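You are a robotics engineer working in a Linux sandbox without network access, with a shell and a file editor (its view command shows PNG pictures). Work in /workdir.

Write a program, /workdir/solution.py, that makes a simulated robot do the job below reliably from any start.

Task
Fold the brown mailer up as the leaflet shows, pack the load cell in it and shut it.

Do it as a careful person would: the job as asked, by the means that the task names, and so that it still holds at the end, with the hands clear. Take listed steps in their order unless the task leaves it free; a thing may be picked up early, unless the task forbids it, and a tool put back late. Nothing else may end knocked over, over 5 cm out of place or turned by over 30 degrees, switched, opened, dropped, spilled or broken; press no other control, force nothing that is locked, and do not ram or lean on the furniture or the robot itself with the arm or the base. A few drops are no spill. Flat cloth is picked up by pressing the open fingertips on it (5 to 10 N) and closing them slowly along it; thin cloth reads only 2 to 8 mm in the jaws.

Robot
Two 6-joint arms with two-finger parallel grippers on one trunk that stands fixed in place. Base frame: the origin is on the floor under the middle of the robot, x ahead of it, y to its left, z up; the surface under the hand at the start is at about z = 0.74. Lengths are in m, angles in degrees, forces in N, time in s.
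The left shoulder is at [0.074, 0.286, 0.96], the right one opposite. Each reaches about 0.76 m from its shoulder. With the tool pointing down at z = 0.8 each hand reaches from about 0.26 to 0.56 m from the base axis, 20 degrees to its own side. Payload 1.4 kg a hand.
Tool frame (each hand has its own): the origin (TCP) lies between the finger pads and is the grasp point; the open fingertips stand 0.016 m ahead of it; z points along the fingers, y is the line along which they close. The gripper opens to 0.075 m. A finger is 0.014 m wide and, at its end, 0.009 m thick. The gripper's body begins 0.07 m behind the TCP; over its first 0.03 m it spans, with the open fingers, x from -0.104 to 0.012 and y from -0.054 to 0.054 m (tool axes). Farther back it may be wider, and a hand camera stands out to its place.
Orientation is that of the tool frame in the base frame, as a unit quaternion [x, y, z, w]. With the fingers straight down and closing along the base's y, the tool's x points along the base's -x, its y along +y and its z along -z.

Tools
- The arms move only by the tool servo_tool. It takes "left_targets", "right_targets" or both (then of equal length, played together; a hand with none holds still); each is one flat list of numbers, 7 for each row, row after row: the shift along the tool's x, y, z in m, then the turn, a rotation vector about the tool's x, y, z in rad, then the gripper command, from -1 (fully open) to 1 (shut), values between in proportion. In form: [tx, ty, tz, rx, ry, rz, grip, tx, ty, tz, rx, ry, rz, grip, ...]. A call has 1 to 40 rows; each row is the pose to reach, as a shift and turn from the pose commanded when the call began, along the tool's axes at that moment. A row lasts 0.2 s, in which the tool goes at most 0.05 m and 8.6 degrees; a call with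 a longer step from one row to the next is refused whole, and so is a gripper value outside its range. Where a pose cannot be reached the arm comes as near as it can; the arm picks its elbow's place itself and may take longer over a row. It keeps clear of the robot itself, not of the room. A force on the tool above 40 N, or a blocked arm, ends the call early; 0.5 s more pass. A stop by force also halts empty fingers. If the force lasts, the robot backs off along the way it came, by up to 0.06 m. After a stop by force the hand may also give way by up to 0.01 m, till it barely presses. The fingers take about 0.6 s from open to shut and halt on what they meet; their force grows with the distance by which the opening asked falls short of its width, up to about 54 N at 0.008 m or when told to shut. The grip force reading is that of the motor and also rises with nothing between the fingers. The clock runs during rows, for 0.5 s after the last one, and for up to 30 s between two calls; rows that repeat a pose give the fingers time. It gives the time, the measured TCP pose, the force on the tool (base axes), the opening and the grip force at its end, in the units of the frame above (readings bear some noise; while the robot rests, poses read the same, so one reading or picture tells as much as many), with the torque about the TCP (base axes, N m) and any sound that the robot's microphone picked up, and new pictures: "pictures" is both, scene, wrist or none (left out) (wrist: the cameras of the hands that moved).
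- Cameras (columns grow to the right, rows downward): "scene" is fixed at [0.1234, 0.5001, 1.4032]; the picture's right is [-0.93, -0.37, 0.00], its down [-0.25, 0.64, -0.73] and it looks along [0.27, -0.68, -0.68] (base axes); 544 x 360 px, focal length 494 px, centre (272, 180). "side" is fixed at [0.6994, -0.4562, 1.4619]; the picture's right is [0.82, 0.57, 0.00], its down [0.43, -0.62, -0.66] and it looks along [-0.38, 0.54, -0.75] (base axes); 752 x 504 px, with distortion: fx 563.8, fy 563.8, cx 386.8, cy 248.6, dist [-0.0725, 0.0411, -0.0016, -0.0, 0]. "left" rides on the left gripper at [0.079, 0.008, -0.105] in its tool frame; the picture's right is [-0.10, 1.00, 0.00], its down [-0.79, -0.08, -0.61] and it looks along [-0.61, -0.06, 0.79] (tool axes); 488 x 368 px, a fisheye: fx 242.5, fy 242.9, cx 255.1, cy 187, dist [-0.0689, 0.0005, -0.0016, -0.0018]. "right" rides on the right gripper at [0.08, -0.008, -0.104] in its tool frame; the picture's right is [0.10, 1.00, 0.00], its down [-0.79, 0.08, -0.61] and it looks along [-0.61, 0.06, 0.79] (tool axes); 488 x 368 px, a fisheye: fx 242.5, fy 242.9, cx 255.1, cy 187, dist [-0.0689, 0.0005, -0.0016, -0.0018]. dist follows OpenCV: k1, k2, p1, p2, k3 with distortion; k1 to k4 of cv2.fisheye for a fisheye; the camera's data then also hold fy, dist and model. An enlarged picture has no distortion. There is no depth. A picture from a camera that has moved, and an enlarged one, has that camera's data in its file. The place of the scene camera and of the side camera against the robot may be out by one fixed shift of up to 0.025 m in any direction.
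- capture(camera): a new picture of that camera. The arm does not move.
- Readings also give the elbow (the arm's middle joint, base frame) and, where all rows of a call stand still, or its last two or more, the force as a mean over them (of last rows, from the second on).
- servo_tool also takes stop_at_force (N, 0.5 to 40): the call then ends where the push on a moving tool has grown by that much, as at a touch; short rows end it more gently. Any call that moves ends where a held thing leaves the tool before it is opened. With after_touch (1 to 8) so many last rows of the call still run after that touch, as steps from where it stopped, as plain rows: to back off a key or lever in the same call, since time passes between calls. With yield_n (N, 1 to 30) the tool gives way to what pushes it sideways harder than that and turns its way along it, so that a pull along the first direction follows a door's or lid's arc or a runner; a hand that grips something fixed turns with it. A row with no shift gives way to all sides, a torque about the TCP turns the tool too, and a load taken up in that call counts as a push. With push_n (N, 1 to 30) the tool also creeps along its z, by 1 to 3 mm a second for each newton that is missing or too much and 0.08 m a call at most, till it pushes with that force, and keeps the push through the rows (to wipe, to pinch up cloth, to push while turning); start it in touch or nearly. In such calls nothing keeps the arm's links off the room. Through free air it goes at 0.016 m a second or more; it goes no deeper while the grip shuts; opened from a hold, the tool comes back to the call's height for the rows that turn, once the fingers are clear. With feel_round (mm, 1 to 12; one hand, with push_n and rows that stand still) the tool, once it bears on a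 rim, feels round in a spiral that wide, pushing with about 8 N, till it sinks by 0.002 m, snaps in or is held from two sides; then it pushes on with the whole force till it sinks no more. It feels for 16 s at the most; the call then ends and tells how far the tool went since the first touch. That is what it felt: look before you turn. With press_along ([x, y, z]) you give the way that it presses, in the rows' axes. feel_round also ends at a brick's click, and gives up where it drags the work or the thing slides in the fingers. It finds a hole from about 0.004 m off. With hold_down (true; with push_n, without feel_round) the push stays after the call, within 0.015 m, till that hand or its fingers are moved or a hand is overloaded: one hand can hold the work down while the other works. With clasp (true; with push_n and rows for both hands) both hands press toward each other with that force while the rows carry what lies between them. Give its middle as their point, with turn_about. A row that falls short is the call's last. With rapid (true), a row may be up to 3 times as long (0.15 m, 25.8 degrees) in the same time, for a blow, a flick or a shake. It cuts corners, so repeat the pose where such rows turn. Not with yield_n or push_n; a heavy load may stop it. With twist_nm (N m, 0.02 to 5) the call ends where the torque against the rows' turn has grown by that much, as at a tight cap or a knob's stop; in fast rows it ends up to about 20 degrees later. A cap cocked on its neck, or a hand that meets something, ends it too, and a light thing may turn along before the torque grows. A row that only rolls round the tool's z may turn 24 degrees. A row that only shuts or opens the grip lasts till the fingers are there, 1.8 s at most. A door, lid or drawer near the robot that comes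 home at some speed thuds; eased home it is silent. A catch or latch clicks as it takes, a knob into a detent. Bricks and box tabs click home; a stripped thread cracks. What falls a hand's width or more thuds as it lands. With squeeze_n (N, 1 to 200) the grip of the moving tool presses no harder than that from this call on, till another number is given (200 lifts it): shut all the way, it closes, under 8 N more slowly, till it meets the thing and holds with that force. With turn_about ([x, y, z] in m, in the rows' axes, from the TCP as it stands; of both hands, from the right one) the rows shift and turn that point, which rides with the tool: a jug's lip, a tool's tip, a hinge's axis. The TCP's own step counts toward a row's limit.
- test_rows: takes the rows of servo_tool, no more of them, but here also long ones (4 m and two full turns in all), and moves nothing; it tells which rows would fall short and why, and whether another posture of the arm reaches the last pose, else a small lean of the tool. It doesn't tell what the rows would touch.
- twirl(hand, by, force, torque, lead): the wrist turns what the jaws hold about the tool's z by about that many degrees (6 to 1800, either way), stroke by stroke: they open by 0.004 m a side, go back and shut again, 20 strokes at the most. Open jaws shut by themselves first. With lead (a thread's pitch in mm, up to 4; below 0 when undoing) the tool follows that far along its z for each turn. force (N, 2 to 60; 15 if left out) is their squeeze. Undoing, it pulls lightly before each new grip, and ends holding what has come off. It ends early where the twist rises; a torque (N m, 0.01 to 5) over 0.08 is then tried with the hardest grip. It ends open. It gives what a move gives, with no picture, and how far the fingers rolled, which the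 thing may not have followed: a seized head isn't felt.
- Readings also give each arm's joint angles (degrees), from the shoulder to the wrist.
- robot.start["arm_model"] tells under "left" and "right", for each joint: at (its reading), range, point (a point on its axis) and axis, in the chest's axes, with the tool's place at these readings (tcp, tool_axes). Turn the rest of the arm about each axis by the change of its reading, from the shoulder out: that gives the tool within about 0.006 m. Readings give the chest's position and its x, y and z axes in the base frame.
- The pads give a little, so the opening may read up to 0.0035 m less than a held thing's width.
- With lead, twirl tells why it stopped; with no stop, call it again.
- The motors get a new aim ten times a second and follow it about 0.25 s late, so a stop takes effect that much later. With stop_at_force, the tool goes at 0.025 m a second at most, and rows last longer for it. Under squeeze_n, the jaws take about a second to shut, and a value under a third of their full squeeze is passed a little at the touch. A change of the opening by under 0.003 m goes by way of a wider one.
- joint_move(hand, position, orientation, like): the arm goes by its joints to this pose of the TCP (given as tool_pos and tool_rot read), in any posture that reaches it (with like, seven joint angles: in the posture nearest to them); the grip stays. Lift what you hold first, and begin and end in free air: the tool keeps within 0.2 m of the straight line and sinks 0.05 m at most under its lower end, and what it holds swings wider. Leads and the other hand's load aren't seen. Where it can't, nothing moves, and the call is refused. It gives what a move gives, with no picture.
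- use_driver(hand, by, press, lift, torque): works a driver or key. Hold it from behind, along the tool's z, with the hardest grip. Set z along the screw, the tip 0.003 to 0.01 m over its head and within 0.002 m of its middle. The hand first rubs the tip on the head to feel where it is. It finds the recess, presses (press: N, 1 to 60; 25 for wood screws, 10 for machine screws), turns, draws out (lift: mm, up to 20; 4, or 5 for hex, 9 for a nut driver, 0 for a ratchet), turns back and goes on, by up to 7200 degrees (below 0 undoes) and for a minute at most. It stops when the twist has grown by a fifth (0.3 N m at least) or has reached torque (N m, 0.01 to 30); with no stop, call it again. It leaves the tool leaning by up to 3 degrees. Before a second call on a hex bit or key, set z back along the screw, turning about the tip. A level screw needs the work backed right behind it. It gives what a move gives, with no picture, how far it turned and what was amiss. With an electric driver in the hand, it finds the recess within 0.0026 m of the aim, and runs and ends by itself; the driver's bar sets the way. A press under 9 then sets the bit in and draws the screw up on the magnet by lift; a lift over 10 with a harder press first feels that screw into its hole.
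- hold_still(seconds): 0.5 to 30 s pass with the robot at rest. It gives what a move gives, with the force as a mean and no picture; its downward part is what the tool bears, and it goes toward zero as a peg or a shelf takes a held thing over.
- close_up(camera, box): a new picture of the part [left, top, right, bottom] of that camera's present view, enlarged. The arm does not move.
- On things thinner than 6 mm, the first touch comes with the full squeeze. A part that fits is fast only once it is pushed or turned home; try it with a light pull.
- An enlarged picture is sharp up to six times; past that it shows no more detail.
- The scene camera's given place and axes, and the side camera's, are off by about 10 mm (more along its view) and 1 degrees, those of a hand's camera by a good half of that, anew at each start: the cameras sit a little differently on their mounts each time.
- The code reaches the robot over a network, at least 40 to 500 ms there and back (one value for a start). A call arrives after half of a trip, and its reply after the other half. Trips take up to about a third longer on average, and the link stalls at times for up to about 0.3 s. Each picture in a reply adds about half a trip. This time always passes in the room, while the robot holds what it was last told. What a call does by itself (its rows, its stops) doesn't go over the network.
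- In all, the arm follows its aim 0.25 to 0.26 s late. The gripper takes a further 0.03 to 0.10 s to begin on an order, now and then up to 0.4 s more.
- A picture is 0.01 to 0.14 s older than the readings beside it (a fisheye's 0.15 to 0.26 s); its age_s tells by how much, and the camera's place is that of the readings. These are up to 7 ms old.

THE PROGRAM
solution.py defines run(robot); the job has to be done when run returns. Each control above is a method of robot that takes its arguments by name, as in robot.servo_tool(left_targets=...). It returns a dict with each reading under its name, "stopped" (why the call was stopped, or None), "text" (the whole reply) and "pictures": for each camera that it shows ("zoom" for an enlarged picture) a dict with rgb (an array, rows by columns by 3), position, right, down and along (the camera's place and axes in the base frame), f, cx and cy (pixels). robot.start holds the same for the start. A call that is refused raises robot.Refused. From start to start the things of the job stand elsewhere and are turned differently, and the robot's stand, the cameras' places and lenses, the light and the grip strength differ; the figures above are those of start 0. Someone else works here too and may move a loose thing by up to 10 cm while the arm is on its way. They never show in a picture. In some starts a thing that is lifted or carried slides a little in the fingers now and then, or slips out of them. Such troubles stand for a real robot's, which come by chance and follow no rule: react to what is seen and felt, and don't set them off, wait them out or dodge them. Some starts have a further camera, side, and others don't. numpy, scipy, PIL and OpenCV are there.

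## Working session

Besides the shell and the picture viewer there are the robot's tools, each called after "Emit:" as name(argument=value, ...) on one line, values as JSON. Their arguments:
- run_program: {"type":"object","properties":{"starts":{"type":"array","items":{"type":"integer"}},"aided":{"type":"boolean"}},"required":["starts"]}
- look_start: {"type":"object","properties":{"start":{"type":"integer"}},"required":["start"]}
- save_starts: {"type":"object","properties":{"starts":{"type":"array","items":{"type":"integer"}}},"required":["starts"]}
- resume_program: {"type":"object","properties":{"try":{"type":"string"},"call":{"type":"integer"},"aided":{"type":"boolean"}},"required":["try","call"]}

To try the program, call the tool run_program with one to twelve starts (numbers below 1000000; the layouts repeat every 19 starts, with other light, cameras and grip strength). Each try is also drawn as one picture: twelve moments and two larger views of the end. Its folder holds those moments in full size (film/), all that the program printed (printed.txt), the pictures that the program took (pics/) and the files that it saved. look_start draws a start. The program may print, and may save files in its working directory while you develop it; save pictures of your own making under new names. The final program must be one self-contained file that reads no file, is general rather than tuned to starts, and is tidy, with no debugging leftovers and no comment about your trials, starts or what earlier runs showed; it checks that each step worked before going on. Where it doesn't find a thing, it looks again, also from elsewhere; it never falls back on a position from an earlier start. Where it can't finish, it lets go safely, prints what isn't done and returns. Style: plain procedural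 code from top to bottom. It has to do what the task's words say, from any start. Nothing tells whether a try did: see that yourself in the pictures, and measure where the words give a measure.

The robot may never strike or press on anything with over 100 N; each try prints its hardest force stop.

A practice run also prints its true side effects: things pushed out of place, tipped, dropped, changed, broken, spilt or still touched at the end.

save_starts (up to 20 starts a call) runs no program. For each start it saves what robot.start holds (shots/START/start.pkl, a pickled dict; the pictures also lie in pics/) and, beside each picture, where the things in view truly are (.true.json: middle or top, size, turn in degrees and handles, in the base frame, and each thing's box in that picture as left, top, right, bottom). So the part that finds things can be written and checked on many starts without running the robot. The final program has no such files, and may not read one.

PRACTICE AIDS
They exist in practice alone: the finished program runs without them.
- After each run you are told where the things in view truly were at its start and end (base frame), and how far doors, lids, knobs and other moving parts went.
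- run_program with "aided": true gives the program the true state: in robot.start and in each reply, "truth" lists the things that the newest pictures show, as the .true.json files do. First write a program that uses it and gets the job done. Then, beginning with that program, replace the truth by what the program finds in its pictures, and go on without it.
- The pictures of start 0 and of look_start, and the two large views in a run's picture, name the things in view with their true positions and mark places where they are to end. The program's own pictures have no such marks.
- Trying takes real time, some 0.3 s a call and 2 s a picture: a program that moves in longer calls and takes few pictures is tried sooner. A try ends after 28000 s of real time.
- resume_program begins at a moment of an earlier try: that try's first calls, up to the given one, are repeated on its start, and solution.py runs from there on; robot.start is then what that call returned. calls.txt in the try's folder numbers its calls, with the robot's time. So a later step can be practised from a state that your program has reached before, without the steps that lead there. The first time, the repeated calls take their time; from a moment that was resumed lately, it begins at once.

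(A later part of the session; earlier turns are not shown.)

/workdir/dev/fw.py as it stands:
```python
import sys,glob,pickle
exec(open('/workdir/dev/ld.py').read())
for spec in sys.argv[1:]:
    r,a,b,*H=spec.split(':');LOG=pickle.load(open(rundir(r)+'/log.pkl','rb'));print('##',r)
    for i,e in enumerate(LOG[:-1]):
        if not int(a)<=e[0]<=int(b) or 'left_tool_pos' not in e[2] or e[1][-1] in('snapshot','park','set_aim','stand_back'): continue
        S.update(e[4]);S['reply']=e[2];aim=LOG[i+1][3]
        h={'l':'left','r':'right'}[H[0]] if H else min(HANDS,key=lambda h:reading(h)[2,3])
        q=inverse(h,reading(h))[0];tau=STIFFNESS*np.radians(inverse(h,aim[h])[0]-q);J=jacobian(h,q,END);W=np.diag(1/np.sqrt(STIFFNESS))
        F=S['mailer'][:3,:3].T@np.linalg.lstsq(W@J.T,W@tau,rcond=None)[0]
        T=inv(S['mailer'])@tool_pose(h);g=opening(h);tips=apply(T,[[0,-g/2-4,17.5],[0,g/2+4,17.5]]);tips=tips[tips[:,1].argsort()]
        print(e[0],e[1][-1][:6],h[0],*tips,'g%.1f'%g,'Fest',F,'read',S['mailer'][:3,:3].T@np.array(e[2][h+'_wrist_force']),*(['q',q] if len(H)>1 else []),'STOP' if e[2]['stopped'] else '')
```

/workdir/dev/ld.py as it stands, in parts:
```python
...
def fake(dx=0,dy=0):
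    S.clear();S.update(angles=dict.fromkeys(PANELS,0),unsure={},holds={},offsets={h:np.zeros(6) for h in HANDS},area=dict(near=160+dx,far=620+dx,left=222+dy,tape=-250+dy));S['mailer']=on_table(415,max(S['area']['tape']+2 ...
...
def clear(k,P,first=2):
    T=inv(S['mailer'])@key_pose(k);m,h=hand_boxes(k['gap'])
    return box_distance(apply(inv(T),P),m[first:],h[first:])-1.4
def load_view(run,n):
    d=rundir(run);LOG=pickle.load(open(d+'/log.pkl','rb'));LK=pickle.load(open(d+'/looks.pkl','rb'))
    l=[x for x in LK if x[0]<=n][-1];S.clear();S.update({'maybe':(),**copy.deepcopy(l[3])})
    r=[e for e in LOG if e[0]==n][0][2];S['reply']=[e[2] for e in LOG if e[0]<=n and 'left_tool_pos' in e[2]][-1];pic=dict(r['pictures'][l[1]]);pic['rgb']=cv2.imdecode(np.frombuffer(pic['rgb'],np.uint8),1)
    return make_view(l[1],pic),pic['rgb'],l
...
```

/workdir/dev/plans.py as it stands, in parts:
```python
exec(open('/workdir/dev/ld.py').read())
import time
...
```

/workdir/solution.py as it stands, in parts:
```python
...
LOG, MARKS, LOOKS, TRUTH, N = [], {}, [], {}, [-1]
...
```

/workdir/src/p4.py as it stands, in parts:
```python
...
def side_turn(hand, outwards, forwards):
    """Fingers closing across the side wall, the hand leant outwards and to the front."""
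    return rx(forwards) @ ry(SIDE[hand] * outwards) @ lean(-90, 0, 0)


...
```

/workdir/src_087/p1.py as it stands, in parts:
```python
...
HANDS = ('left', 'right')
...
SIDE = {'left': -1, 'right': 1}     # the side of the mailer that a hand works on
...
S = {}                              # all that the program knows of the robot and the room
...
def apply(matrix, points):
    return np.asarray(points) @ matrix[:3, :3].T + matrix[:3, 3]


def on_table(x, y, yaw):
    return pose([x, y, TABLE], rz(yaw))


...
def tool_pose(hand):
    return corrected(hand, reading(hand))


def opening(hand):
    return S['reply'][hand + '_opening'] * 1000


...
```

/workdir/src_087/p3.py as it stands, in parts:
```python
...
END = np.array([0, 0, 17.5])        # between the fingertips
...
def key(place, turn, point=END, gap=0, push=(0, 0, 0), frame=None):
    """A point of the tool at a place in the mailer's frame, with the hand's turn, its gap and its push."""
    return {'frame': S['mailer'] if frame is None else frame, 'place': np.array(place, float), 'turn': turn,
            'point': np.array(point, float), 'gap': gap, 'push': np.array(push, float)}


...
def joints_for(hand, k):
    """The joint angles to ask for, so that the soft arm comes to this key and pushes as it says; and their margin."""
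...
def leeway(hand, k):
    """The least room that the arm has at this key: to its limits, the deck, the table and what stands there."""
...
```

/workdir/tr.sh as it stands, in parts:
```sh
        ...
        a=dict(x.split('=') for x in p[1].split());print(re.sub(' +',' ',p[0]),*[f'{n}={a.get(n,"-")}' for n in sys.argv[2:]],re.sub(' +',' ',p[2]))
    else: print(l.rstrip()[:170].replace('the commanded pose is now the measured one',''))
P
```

```bash
cd /workdir; awk '/^== 6/{f=1} f' runs/088_start28/out.txt | grep -v "head pan" | cut -c1-220 | sed 's/the commanded pose is now the measured one//' | head -32; grep -E "^  cal" runs/088_start28/out.txt;  python3 dev/fw.py 88.20:221:262:l 88.17:263:307:r; grep -l "head pan" runs/08*/out.txt
```

```text
== 6 fold the left ears in call 163 t 405.0 
  166 look r [422  40 -89] [16.2 -1.  -1. ] front=55/57 back=74/73 q 0.96
  175 look l [422  41 -89] [13.1  1.1  0.5] front=90/91 back=74/73 q 0.79 0.89
  185 look l [423  39 -90] [13.2  1.4 -0.3] front=93/91 back=71/68 frontearL=85/74 backearL=88/84 q 0.84
== 7 fold the right ears in call 185 t 461.4 
  187 look l [423  39 -90] [13.3  1.3 -0.3] front=93/91 back=71/68 q 0.83
  197 look r [426  38 -91] [15.4  0.1 -1.3] front=91/91 back=70/69 q 0.86
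  207 look r [430  42 -90] [15.6 -1.2 -0.8] front=91/91 back=79/80 frontearR=89/74 backearR=18/-99 q 0.97
  213 look r [430  42 -90] [16.2 -0.8 -1. ] front=90/90 back=69/66 frontearR=89/74 backearR=85/86 q 0.89
== 8 raise the right side wall call 213 t 531.3 
  215 look r [430  42 -90] [16.3 -0.9 -1. ] front=90/90 back=68/66 frontearR=89/74 q 0.90
  225 look r [432  41 -91] [15.9  0.8 -0.6] front=89/89 back=67/66 outerR=43/-99 q 0.83
== 9 roll the left side wall over call 225 t 557.1 
  227 look r [432  41 -91] [16.   0.7 -0.7] front=89/89 back=66/66 q 0.81
  237 look l [431  43 -92] [13.1  0.5 -1.2] front=91/92 back=68/66 q 0.84
  ! 246 ['tuck_side'] stopped stopped in row 4 (left hand): the held thing left the tool; 
  255 look r [437  39 -94] [13.6 -1.1 -1.1] front=77/76 back=65/67 outerL=91/90 topL=84/71 innerL=100/105 frontearR=89/74 q 0.87
  ! 263 ['seat_tab'] heard click
  272 look l [431  40 -93] [11.4 -0.4 -0.3] front=60/-99 back=85/-99 outerL=90/89 topL=82/80 innerL=98/99 frontearR=89/73 q 0.87
== 10 roll the right side wall over call 272 t 651.8 
  275 look l [432  40 -93] [12.1 -0.4 -0.4] front=59/58 back=86/85 q 0.88
  283 look r [442  38 -94] [13.9 -0.1 -1.2] front=89/88 back=86/85 q 0.96
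>> 290 Trying to roll the right side wall over: the right inner wall did not come down.
  305 look l [443  96 -93] [13.3 -1.2 -0.3] front=88/87 back=87/85 outerR=61/-99 topR=12/50 innerR=10/2 q 0.74 0.71 0.80
  315 look r [436  41 -89] [16.6 -3.2 -1.3] front=90/88 back=88/85 q 0.78 0.79
>> 322 Trying to roll the right side wall over: the right inner wall did not come down.
  333 look l [428  57 -94] [12.3  0.  -0.8] front=88/87 back=86/85 outerR=-1/-99 topR=3/-99 innerR=-1/3 q 0.82
  344 look r [432  56 -94] [13.3 -0.3 -1.5] front=87/89 back=85/85 outerR=-4/50 q 0.73 0.67 0.70
>> 354 Trying to roll the right side wall over: the right inner wall did not come down.
  369 look l [442  63 -92] [13.   0.2 -0.3] front=87/88 back=84/85 outerR=49/-99 topR=51/-99 innerR=64/4 q 0.74 0.72 0.76
  377 look r [432  41 -89] [14.1 -0.2 -0.3] front=86/88 back=84/85 innerR=64/4 q 0.89
>> 384 Trying to roll the right side wall over: the right inner wall did not come down.
  cal 13 worst 4.5 [-0.7 -0.3  0.5 -2.6 -0.9  0.3] [-0.7  0.1  0.7 -2.4  0.1 -1.7] q 0.8842592592592593
## 88.20
221 lift_s l [-211.   -3.  108.] [-216.   -2.  102.] g0.0 Fest [ 0. -0. -0.] read [ 6. -7.  1.] 
222 lift_s l [-202.   -3.   18.] [-207.   -1.   12.] g0.0 Fest [ 1.  0. -0.] read [-0. -1.  2.] 
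223 lift_s l [-202.   -3.   18.] [-207.   -2.   12.] g0.0 Fest [ 1.  0. -0.] read [-1. -0. -0.] 
224 lift_s l [-159.   -5.   17.] [-163.   -4.   11.] g0.0 Fest [1. 0. 0.] read [-1.  2. -2.] 
225 lift_s l [-158.  -12.   22.] [-163.  -10.   16.] g0.0 Fest [-1. -0.  1.] read [-1.  3. -1.] 
226 lift_s l [-92.  -8.  84.] [-97.  -6.  79.] g0.0 Fest [1. 0. 0.] read [-1.  2. -1.] 
227 tuck_s l [-39.  -4.  38.] [-85.  13.   9.] g49.4 Fest [ 0.  1. -4.] read [-0.  1.  4.] 
228 tuck_s l [-37.  -3.  16.] [-81.  -1.  12.] g36.7 Fest [ 0.  0. -1.] read [1. 2. 2.] 
229 tuck_s l [-60.  -2.  14.] [-80.  -2.  14.] g12.8 Fest [-0.  0.  0.] read [-1. -1. -0.] 
230 seat_w l [-60.  -2.  14.] [-81.  -2.  14.] g12.8 Fest [-0.  0.  0.] read [-0.  1.  1.] STOP
233 seat_w l [-81.  -2.  14.] [-60.  -2.  14.] g12.7 Fest [0. 0. 0.] read [ 0.  0. -0.] 
234 let_go l [-81.  -1.  14.] [-60.  -1.  14.] g12.8 Fest [0. 0. 0.] read [-0.  0.  1.] 
235 let_go l [-81.  -1.  14.] [-60.  -1.  14.] g12.7 Fest [0. 0. 0.] read [ 0. -0. -0.] 
236 let_go l [-81.  -1.  14.] [-60.  -1.  15.] g12.7 Fest [0. 0. 0.] read [-0.  0. -1.] 
239 grip_l l [-57.  -6.  15.] [-78.  -6.  14.] g12.7 Fest [0. 0. 0.] read [-0.  0. -0.] 
240 grip_l l [-57.  -6.  15.] [-78.  -6.  14.] g12.7 Fest [0. 0. 0.] read [-0.  0. -0.] 
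241 grip_l l [-57.  -6.  15.] [-78.  -6.  14.] g12.7 Fest [0. 0. 0.] read [-1. -0. -0.] 
242 pinch_ l [-56.  -6.  15.] [-77.  -6.  15.] g12.6 Fest [-0.  0.  0.] read [-1. -1.  1.] 
243 seat_w l [-56.  -6.  15.] [-77.  -6.  15.] g12.4 Fest [-0.  0.  0.] read [-0.  1.  1.] 
244 seat_t l [-81.  -0.  15.] [-64.   0.  15.] g9.0 Fest [ 0. -0.  0.] read [ 1. -0. -0.] 
245 seat_t l [-80.  -2.  13.] [-63.  -2.  13.] g8.9 Fest [ 0. -0. -4.] read [ 1. -0.  3.] 
246 seat_t l [-81.  -6.  13.] [-62.  -5.  11.] g10.5 Fest [ 0.  1. -6.] read [-6. -3.  6.] 
247 seat_t l [-83.  -8.  13.] [-62.  -6.  11.] g13.5 Fest [ 0.  2. -6.] read [-4. -0.  8.] 
248 seat_t l [-85.  -9.  14.] [-61.  -6.  10.] g16.1 Fest [ 0.  1. -6.] read [-5. -1.  6.] 
249 seat_t l [-88. -10.  15.] [-62.  -6.   9.] g19.0 Fest [ 0.  1. -6.] read [-6. -2.  7.] 
250 seat_t l [-80.  -6.   6.] [-62.  -6.   6.] g9.6 Fest [-1. -2. -3.] read [1. 2. 2.] 
251 seat_t l [-80.  -9.   7.] [-61.  -8.   5.] g11.8 Fest [-0. -0. -5.] read [-5. -2.  6.] 
252 seat_t l [-83. -11.   8.] [-60.  -9.   5.] g15.4 Fest [-0.  0. -6.] read [-7. -1.  8.] 
253 seat_t l [-86. -13.  10.] [-60. -10.   5.] g19.0 Fest [ 0.  1. -7.] read [-8. -3.  9.] 
254 seat_t l [-80.  -6.   7.] [-62.  -6.   7.] g10.1 Fest [-1. -1.  1.] read [ 4.  3. -0.] 
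255 leave_ l [-81.  -7.   7.] [-64.  -6.   7.] g9.3 Fest [-0. -1.  1.] read [2. 3. 0.] 
256 leave_ l [-81.  -7.   7.] [-64.  -6.   7.] g9.2 Fest [-0. -1.  1.] read [2. 3. 0.] 
257 leave_ l [-81.  -7.   7.] [-64.  -7.   7.] g9.2 Fest [-0. -1.  1.] read [ 2.  2. -0.] 
258 leave_ l [-35. -15.  28.] [-99.  -1.   9.] g59.9 Fest [-1. -1.  2.] read [ 1.  1. -1.] 
259 leave_ l [-36. -24.  78.] [-100.  -10.   59.] g59.9 Fest [-0. -1.  2.] read [-0.  2. -1.] 
260 leave_ l [-76. -20. 137.] [-140.   -6.  118.] g59.9 Fest [-0. -1.  2.] read [ 2.  1. -2.] 
## 88.17
263 lift_s r [192. -12. 129.] [196. -10. 123.] g0.0 Fest [ 1. -0.  1.] read [-1.  2. -0.] 
264 lift_s r [154. -11.  45.] [158.  -9.  39.] g0.0 Fest [-1.  0. -1.] read [ 2. -3.  2.] 
265 lift_s r [ 92. -10.  82.] [98. -7. 77.] g0.0 Fest [-1.  0.  0.] read [ 1. -2. -1.] 
266 tuck_s r [41. -3. 36.] [88. 14.  6.] g49.7 Fest [-1.  1. -4.] read [ 1. -1.  4.] 
267 tuck_s r [34. -3. 19.] [80. -0. 15.] g38.1 Fest [-0.  1. -2.] read [ 4. -2.  1.] 
268 tuck_s r [56. -1. 18.] [80. -1. 18.] g15.8 Fest [-0.  1. -1.] read [-1.  1. -1.] STOP
271 tuck_s r [80.  1. 18.] [59.  1. 18.] g12.6 Fest [-0.  0. -1.] read [ 1. -1. -0.] 
272 seat_t r [79.  2. 19.] [62.  2. 19.] g8.8 Fest [-0.  0. -1.] read [-13.   9.   0.] 
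273 seat_t r [62.  1. 17.] [79.  1. 17.] g8.8 Fest [-0.  0. -5.] read [ 2. -1.  6.] 
274 seat_t r [62. -1. 16.] [79. -1. 16.] g8.8 Fest [-0.  0. -8.] read [ 2. -1.  7.] 
275 seat_t r [80.  2. 17.] [63.  2. 17.] g8.8 Fest [-0.  0. -3.] read [-1.  0.  3.] 
276 seat_w r [81.  2. 18.] [60.  2. 17.] g12.7 Fest [-0.  0. -0.] read [ 3. -2.  1.] 
277 let_go r [81.  2. 18.] [60.  2. 18.] g12.7 Fest [-0.  0. -0.] read [ 3. -2.  0.] 
278 let_go r [81.  2. 18.] [60.  2. 18.] g12.7 Fest [-0.  0. -0.] read [ 3. -2.  0.] 
279 let_go r [81.  2. 18.] [60.  2. 18.] g12.7 Fest [-0.  0. -0.] read [ 5. -4. -0.] 
284 grip_l r [61.  7. 18.] [81.  7. 18.] g12.7 Fest [-0.  0. -0.] read [1. 0. 0.] 
285 grip_l r [61.  7. 18.] [81.  7. 18.] g12.7 Fest [-0.  0. -0.] read [ 2. -2.  1.] 
286 grip_l r [61.  7. 18.] [81.  7. 18.] g12.7 Fest [-0.  0. -0.] read [ 2. -1.  0.] 
287 pinch_ r [61.  7. 18.] [81.  7. 18.] g12.7 Fest [-0.  0. -0.] read [ 5. -2.  1.] 
288 seat_w r [61.  7. 18.] [82.  7. 18.] g12.7 Fest [-0.  0. -0.] read [ 3. -1.  1.] 
289 seat_t r [80.  2. 17.] [63.  2. 17.] g9.0 Fest [-0.  0. -0.] read [-4.  3.  0.] 
290 seat_t r [80.  0. 15.] [63.  0. 15.] g9.0 Fest [-0.  0. -5.] read [ 3. -1.  5.] 
291 seat_t r [80. -0. 16.] [63.  0. 16.] g9.0 Fest [-0.  0. -5.] read [-2.  3.  8.] 
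292 seat_t r [79. -2. 17.] [62. -1. 16.] g9.1 Fest [-0.  1. -5.] read [ 5. -1.  6.] 
293 seat_t r [79. -3. 17.] [62. -3. 16.] g9.2 Fest [-1.  1. -6.] read [ 5. -0.  6.] 
294 seat_t r [79. -3. 17.] [62. -3. 16.] g9.2 Fest [-1.  1. -6.] read [0. 1. 7.] 
295 seat_t r [81. -1. 14.] [64. -1. 13.] g8.8 Fest [-0.  0. -8.] read [ 2. -3.  7.] 
296 seat_t r [79. -3. 14.] [62. -3. 14.] g9.0 Fest [-0.  1. -8.] read [ 4. -2.  8.] 
297 seat_t r [79. -4. 14.] [62. -4. 13.] g9.0 Fest [-0.  1. -8.] read [10. -5. 10.] 
298 seat_t r [80. -4. 15.] [62. -3. 14.] g9.3 Fest [-1.  1. -8.] read [-1.  2. 10.] 
299 seat_t r [81.  2. 18.] [64.  2. 18.] g9.1 Fest [-0.  0. -3.] read [ 4. -4.  2.] 
300 leave_ r [80.  3. 19.] [63.  3. 18.] g9.1 Fest [-0.  0. -3.] read [-12.   6.   2.] 
301 leave_ r [80.  3. 18.] [63.  3. 18.] g9.1 Fest [-0. -0. -3.] read [-2.  1.  4.] 
302 leave_ r [80.  3. 18.] [63.  3. 18.] g9.1 Fest [-0. -0. -3.] read [-2.  1.  4.] 
303 leave_ r [ 34. -13.  28.] [98.  1. 10.] g60.2 Fest [ 1. -1.  1.] read [-3.  2. -1.] 
304 leave_ r [ 37. -21.  79.] [101.  -7.  60.] g60.2 Fest [ 0. -1.  1.] read [-8.  6. -1.] 
305 leave_ r [ 74. -17. 139.] [138.  -3. 121.] g60.2 Fest [ 1. -0.  1.] read [-10.   6.  -1.] 
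runs/088_start28/out.txt
```

```bash
cd /workdir; cat > dev/seat.py <<'E'
import sys
exec(open('/workdir/dev/ld.py').read())
for run in sys.argv[1:]:
  for d in sorted(glob.glob('/workdir/runs/%s_start*'%run)):
    try: LOG=pickle.load(open(d+'/log.pkl','rb'))
    except: continue
    seq=[];prev=None
    def flush():
        if seq: print(d[-11:].replace('_start','.'),head,' '.join(seq))
        seq.clear()
    for e in LOG:
        if e[1] and e[1][-1]=='seat_tab' and 'left_tool_pos' in e[2]:
            S.update(e[4]);S['reply']=e[2]
            h=min(HANDS,key=lambda h:(inv(S['mailer'])@tool_pose(h))[2,3]);T=inv(S['mailer'])@tool_pose(h)
            tilt=np.degrees(np.arcsin(T[0,2]))*SIDE[h]
            if not seq: p=apply(T,END);head=f"{e[0]} {h[0]}{'*' if 'seat_with_lid_drawn' in e[1] else ' '} y{S['mailer'][1,3]:.0f} ({p[1]:.0f},{p[2]:.0f})"
            seq.append(f"{tilt:.0f}/{opening(h):.1f}"+('!' if 'click' in str(e[2].get('heard')) else ''))
        elif e[1] and e[1][-1]!='set_aim':
            if 'click' in str(e[2].get('heard')): flush();print(d[-11:].replace('_start','.'),e[0],'click in',e[1])
            flush()
E
python3 dev/seat.py 086 087 088 | cut -c1-170
```

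```text
086.11 243 l* y68 (0,16) 0/8.5 0/8.5 5/10.9 9/13.3! 0/9.7
086.11 278 r  y64 (-1,15) -0/8.8 0/8.8 6/12.6 0/9.6! 0/9.2
086.13 245 l* y182 (0,15) 0/9.3 0/9.2 6/12.3! 0/9.3
086.13 277 r  y182 (-2,17) -0/9.1 -1/9.1 -1/9.2 -1/9.2
086.13 292 r* y182 (0,18) -0/9.2 -0/9.2 6/11.4! -0/9.3
086.15 243 l* y181 (-0,15) 0/8.7 0/8.7 4/9.7 8/12.8! 0/9.3
086.15 273 r  y179 (-2,17) -1/14.3 -0/9.1 -0/9.1 -1/9.1
086.15 288 r* y179 (1,16) 1/8.6 0/8.6 4/9.0 -1/8.6 6/11.1 -1/9.7
086.16 244 l* y121 (1,17) 0/9.3 -0/9.3 5/10.9 8/13.3! 1/9.2
086.16 274 r  y118 (-3,16) -1/14.3 -0/9.3 -0/9.3 -0/9.3
086.16 289 r* y118 (0,17) 0/9.2! 0/9.2
086.17 252 l* y225 (-1,15) -0/9.3 -0/9.3 6/12.0 8/14.3! 0/9.4
086.17 285 r  y223 (-2,15) -0/8.8 -0/8.8 -0/8.8 -0/8.8
086.17 302 r* y223 (-0,16) 0/8.8 0/8.8 2/9.2 4/9.4 4/9.4 4/9.3 1/8.8 4/9.4 4/9.4 4/9.1 0/8.9
086.17 339 r  y228 (2,18) 0/9.2 0/9.2 0/9.2 0/9.2
086.17 356 r* y228 (2,16) 0/9.1 1/9.1! 1/9.1
086.18 255 l* y160 (-0,15) 0/8.8 0/8.8 5/9.6 8/12.3! 0/9.6
086.18 288 r  y158 (-2,15) -0/9.1 -0/9.2 -0/9.2 -0/9.2
086.18 303 r* y158 (1,17) -0/9.4 -0/9.2 5/11.2! -0/9.4
/086.2 257 l* y46 (1,17) -0/9.2 -0/9.1 6/11.6 9/13.9! 0/9.2
/086.2 290 r  y48 (-3,15) 0/9.0 -0/9.0 6/12.7! 1/9.7
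/086.4 257 l* y147 (-0,16) 0/8.7 0/8.7 5/10.4 8/13.0! 0/9.3
/086.4 287 r  y146 (-3,16) -1/14.6 -0/9.1 -0/9.0 -0/9.0
/086.4 302 r* y146 (1,17) 0/9.1 0/9.1 6/11.8 0/9.6! 0/9.6
/086.8 270 l* y119 (0,16) 0/9.0 -0/9.0 5/11.0 8/13.4! 0/9.3
/086.8 303 r  y121 (0,16) 0/9.1 0/9.5 0/9.5 0/9.5
/086.8 318 r* y121 (2,17) 0/8.8 0/8.8 4/9.5! 0/9.2
/087.0 294 l* y40 (-2,15) 0/8.8 -0/8.8 5/10.3 8/13.5 11/16.0! 0/9.3
/087.0 325 r  y42 (-2,15) -0/9.3 -0/9.3 -0/9.3 -0/9.3
/087.0 340 r* y42 (-0,17) 0/8.7 0/8.7 5/10.1 0/8.7 6/11.8! 0/9.5
/087.1 252 l* y76 (-1,15) 0/8.8 0/8.8 6/12.0 10/15.0! 1/9.0
/087.1 285 r  y78 (0,17) -0/9.1 -0/9.1 6/12.4! 0/9.5
087.10 244 l* y110 (1,17) 0/9.0 0/9.0 6/11.4 8/12.5 11/15.9 15/18.5! 0/8.8
087.10 279 r  y110 (1,17) 0/8.8 0/8.8 6/12.6 0/9.4! 0/9.4
087.12 244 l* y80 (-1,15) 0/8.9 -0/8.9 4/9.5 7/12.9! -0/9.7
087.12 277 r  y79 (-3,13) 0/9.0 0/9.0 0/9.0 0/9.0
087.12 292 r* y79 (-0,16) 0/9.3 0/9.3 6/11.4! 0/9.4
087.13 246 l* y183 (0,15) 0/8.7 0/8.7 4/9.3 7/12.1 11/14.9! 0/9.4
087.13 280 r  y183 (1,17) -0/8.8 0/8.8 -0/8.8 0/8.8
087.13 295 r* y183 (-0,17) 0/8.9 0/8.9 4/10.1! -1/8.9
/087.3 263 l* y101 (1,17) 0/8.6 0/8.6 5/10.2 8/12.9! 0/9.7
/087.3 296 r  y101 (-0,17) 0/9.1 0/9.1 -0/9.1 -0/9.1
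/087.3 311 r* y101 (1,17) 0/9.0 0/9.0 5/10.5! 0/9.2
/087.5 256 l* y209 (-1,14) 0/9.0 0/9.0 5/10.8 8/12.5! 0/9.4
/087.5 289 r  y208 (-2,17) -0/9.4 -0/9.4 -0/9.4 -0/9.4
/087.5 304 r* y208 (0,16) 0/9.5 0/9.5 4/10.9! 1/9.5
/087.6 258 l* y167 (-0,15) -0/9.1 -0/9.1 6/11.9 8/13.6! 0/9.3
/087.6 291 r  y166 (1,17) -0/9.3 0/9.3 0/9.2 0/9.2
/087.6 306 r* y166 (1,17) 0/8.5 0/8.5 6/10.6 -0/9.5 6/11.8! 0/9.9
/087.7 254 l* y189 (-1,15) 0/8.8 0/8.5 5/11.2 9/13.7 12/16.6 15/19.7! 0/9.2
/087.7 289 r  y187 (-0,17) 0/9.0 0/9.1 0/9.1 0/9.0
/087.7 304 r* y187 (0,17) 0/8.8 0/8.8 6/11.5 0/9.9 0/9.6
/087.7 335 r  y186 (3,18) 0/9.3 0/9.3 0/9.3! 0/9.3
/087.9 270 l* y35 (0,17) -0/9.6 -0/9.6 5/11.8! 0/9.2
/087.9 302 r  y28 (-1,16) 0/9.3 0/8.4 0/8.4 0/8.4
/087.9 317 r* y28 (-2,15) 1/8.4 0/8.4 5/9.8 9/11.9! 0/9.5
088.17 238 l* y238 (-1,14) 0/8.6 0/8.6 4/9.9 8/12.4 11/15.5! 0/9.5
088.17 272 r  y237 (2,19) 0/8.8 0/8.8 0/8.8 0/8.8
088.17 289 r* y237 (2,17) 0/9.0 0/9.0 1/9.0 2/9.1 3/9.2 3/9.2 1/8.8 2/9.0 3/9.0 3/9.3 1/9.1
088.17 324 r  y244 (-8,23) -3/42.9
088.17 350 r  y239 (-6,33) -3/45.8
088.17 376 r  y240 (-8,31) -3/45.9
088.17 402 r  y245 (-4,30) -4/44.9
088.17 430 r  y245 (-8,29) -4/45.2
088.20 244 l* y74 (0,15) 0/9.0 1/8.9 5/10.5 9/13.5 12/16.1 15/19.0 1/9.6 6/11.8 10/15.4 14/19.0 1/10.1
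088.20 290 r* y73 (11,35) -3/3.3
088.20 345 r* y71 (12,32) -2/3.2
088.20 390 r* y70 (-2,15) 0/8.7 -0/8.7 4/9.2 7/13.3 -1/9.2 5/12.7 -0/9.0
088.21 263 l* y46 (1,17) -0/9.0 -0/8.9 6/11.7 9/14.1 12/16.6 15/19.1! -0/9.5
088.21 298 r  y46 (-0,16) 0/9.2 0/8.7 6/12.7 0/9.6! 0/9.5
088.22 277 l* y98 (0,16) 0/9.0 0/9.0 6/10.9 8/12.9 12/15.9! 0/9.3
088.22 308 r  y96 (-1,16) -0/9.1 -0/9.1 -0/9.1 -0/9.1
088.22 323 r* y96 (0,17) 0/8.8! -0/8.8
088.23 257 l* y147 (-1,14) 0/9.0 -0/9.0 6/12.4 9/14.6 12/17.4 15/19.9! 0/9.6
088.23 292 r  y146 (1,17) 0/9.2 0/9.2 0/9.2 0/9.2
088.23 307 r* y146 (1,17) 0/8.7 0/8.7 5/11.4 0/9.4! -0/9.3
088.24 243 l* y216 (1,15) 0/8.7 0/8.7 4/9.4 7/12.3 11/15.2! 0/9.5
088.24 277 r  y215 (1,16) 0/9.1 0/9.1 0/9.1 0/9.1
088.24 292 r* y215 (2,17) 0/9.3 0/9.3 4/10.9! 1/9.4
088.26 271 l* y190 (-0,15) 0/9.3 0/9.3 6/11.8 9/14.3! 1/9.2
088.26 304 r  y192 (1,18) -0/8.9 0/8.8 0/8.8 0/8.8
088.26 321 r* y192 (3,18) 1/9.3 1/9.4 6/11.8 9/12.7 8/12.2 9/13.1 1/9.6 7/12.4! -0/9.9
088.27 244 l* y125 (0,16) 0/8.6 -0/8.6 5/9.9 8/12.7 11/15.8! 0/9.2
088.27 278 r  y124 (-1,17) 0/8.8 -0/8.9 -0/8.9 0/8.9
088.27 293 r* y124 (0,17) 0/9.2 0/9.2 6/11.9 0/9.2 0/9.2
088.28 261 l* y43 (-1,15) -0/9.3 -0/9.2 5/12.1! -0/9.6
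088.28 290 l  y38 (-42,39) -47/2.4
088.28 322 l  y41 (-46,42) -48/2.1
088.28 354 l  y56 (-40,42) -48/2.0
088.28 384 r  y41 (-11,18) -3/44.9
088.28 412 r  y42 (-8,19) -4/43.4
088.29 279 l* y112 (1,17) 0/9.1 0/9.1 6/11.3 9/14.1! 1/9.3
088.29 312 r  y112 (-3,17) 0/9.0 -0/9.0 -0/9.0 -0/9.0
088.29 327 r* y112 (-1,16) 0/9.0 0/9.0 6/11.4 0/9.7 7/12.6! 1/9.5
088.31 258 l* y78 (0,16) 0/8.6 -0/8.6 5/11.5 8/14.0! -0/9.5
088.31 291 r  y77 (0,17) 0/8.6 0/8.6 6/12.2! 1/9.2
```

```bash
cd /workdir; for r in 086_start15 087_start7 088_start27; do echo "-- $r"; grep -v "head pan" runs/$r/out.txt | awk '/^== 10/{f=1} /^== 12/{f=0} f' | cut -c1-170 | sed 's/the commanded pose is now the measured one//' | head -14; done; cat > /tmp/c3.py <<'E'
exec(open('/workdir/dev/ld.py').read())
fake(100,200)
for x in (415,440):
 for y in (190,215,238):
  S['mailer']=on_table(x,y,-89)
  out=[]
  for f in (25,38,46,54):
    ok=[by for by in range(0,25,2) if leeway('right',key((69.7,1,16),side_turn('right',-by,f),END,9,-5*Z))>6]
    out.append(max(ok,default=-1))
  k=key((69.7,1,16),side_turn('right',-10,38),END,9,-5*Z)
  print(x,y,out,joints_for('right',k))
S['mailer']=on_table(415,40,-89)
print([max([by for by in range(0,31,2) if leeway('left',key((-69.7,1,16),side_turn('left',-by,f),END,9,-5*Z))>6],default=-1) for f in (25,38,46,54)])
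E
python3 /tmp/c3.py
```

```text
-- 086_start15
== 10 roll the right side wall over call 255 t 631.1 
  258 look l [439 178 -88] [-8.8  9.5  1.4] front=58/56 back=85/85 q 0.91
  266 look r [450 179 -88] [-9.5 11.7  1.7] front=88/88 back=86/85 q 0.98
  282 look l [449 179 -88] [-7.6 10.   1.8] front=87/88 back=84/85 outerR=87/89 topR=82/70 innerR=98/105 q 0.93
  301 look r [446 181 -87] [-11.1  12.8   1.8] front=82/79 back=86/-99 outerR=99/90 topR=87/78 innerR=101/101 q 0.86
== 11 pack the load cell call 301 t 741.1 
  304 look r [448 180 -87] [-9.4 11.8  1.7] front=80/79 back=86/88 q 0.92
  306 disc True [ 1. -2.] 0.99 [-6.8  9.2]
  309 disc True [-5.  1.] 0.69 [-11.8  10.2]
  318 look r [452 179 -88] [-6.7 10.7  1.9] front=79/79 back=88/88 q 0.96
  320 disc True [4. 5.] 1.06 [-13.8  14.2]
-- 087_start7
== 10 roll the right side wall over call 268 t 623.0 
  271 look l [423 188 -88] [5.2 9.8 0.7] front=57/56 back=85/-99 q 0.89
  279 look r [436 187 -88] [ 5.1 11.2  1.6] front=88/87 back=84/85 q 0.97
  ! 285 ['tuck_side'] stopped stopped in row 4 (right hand): the held thing left the tool; 
  298 look l [436 187 -89] [ 6.  10.5  1.2] front=87/87 back=85/85 outerR=91/90 topR=82/70 innerR=98/106 q 0.92
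  316 look r [430 186 -85] [ 4.6 12.   1.2] front=78/78 back=86/-99 outerR=63/90 topR=6/78 innerR=4/101 q 0.91
  321 look l [429 185 -85] [ 3.9 11.1  1. ] front=80/78 back=86/86 q 0.76 0.78
  328 look r [435 186 -85] [ 5.2 11.7  1.8] front=91/87 back=85/86 topR=6/78 q 0.85
  ! 337 ['seat_tab'] heard click
  343 look r [436 185 -85] [5.8 9.9 0.9] front=90/88 back=83/86 outerR=90/-99 topR=83/80 innerR=98/-99 q 0.97
== 11 pack the load cell call 343 t 794.2 
  349 look r [436 184 -85] [5.2 9.3 0.7] front=89/88 back=84/86 q 0.94
  351 disc True [ 0. -2.] 1.15 [ 6.8 11.7]
  354 disc True [1. 1.] 0.88 [ 7.8 12.7]
-- 088_start27
== 10 roll the right side wall over call 257 t 565.3 
  260 look l [432 122 -88] [-6.7 -1.5  0.8] front=57/56 back=86/85 q 0.95
  268 look r [440 124 -89] [-8.4  1.1  0.4] front=86/88 back=87/85 q 0.99
  ! 274 ['tuck_side'] stopped stopped in row 4 (right hand): the held thing left the tool; 
  287 look l [440 123 -88] [-8.2 -1.   0.6] front=78/78 back=86/85 outerR=91/89 topR=82/71 innerR=97/103 q 0.92
  305 look r [438 126 -88] [-7.3  0.6  0. ] front=77/-99 back=88/-99 outerR=95/90 topR=89/78 innerR=102/102 q 0.92
== 11 pack the load cell call 305 t 667.4 
  308 look r [438 126 -88] [-7.4  0.8  0.1] front=78/78 back=88/87 q 0.94
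  310 disc True [ 1. -3.] 1.03 [-6.8 -3.7]
  313 disc True [-3.  2.] 0.97 [-9.8 -1.7]
  322 look r [439 124 -88] [-5.7 -0.6 -0.1] front=78/78 back=86/87 q 0.94
  324 disc True [0. 4.] 1.16 [-6.9  6. ]
415 190 [6, 14, 16, -1] (array([ 58.,  71.,  48.,  51., 125.,  56.]), np.float64(30.823386049865654))
415 215 [0, 8, 12, -1] (array([ 60.,  88.,  15.,  69., 125.,  58.]), np.float64(-2.9693665303054395))
415 238 [-1, 4, 8, -1] (array([ 61.,  88.,  15.,  70., 125.,  59.]), np.float64(-35.86951145097195))
440 190 [2, 10, 14, -1] (array([ 56.,  77.,  37.,  55., 124.,  54.]), np.float64(12.997010628414518))
440 215 [-1, 6, 10, -1] (array([ 57.,  88.,  15.,  67., 125.,  55.]), np.float64(-19.79965239655477))
440 238 [-1, 0, 4, -1] (array([ 59.,  88.,  15.,  68., 125.,  57.]), np.float64(-53.13670830035564))
[30, 30, 30, -1]
```

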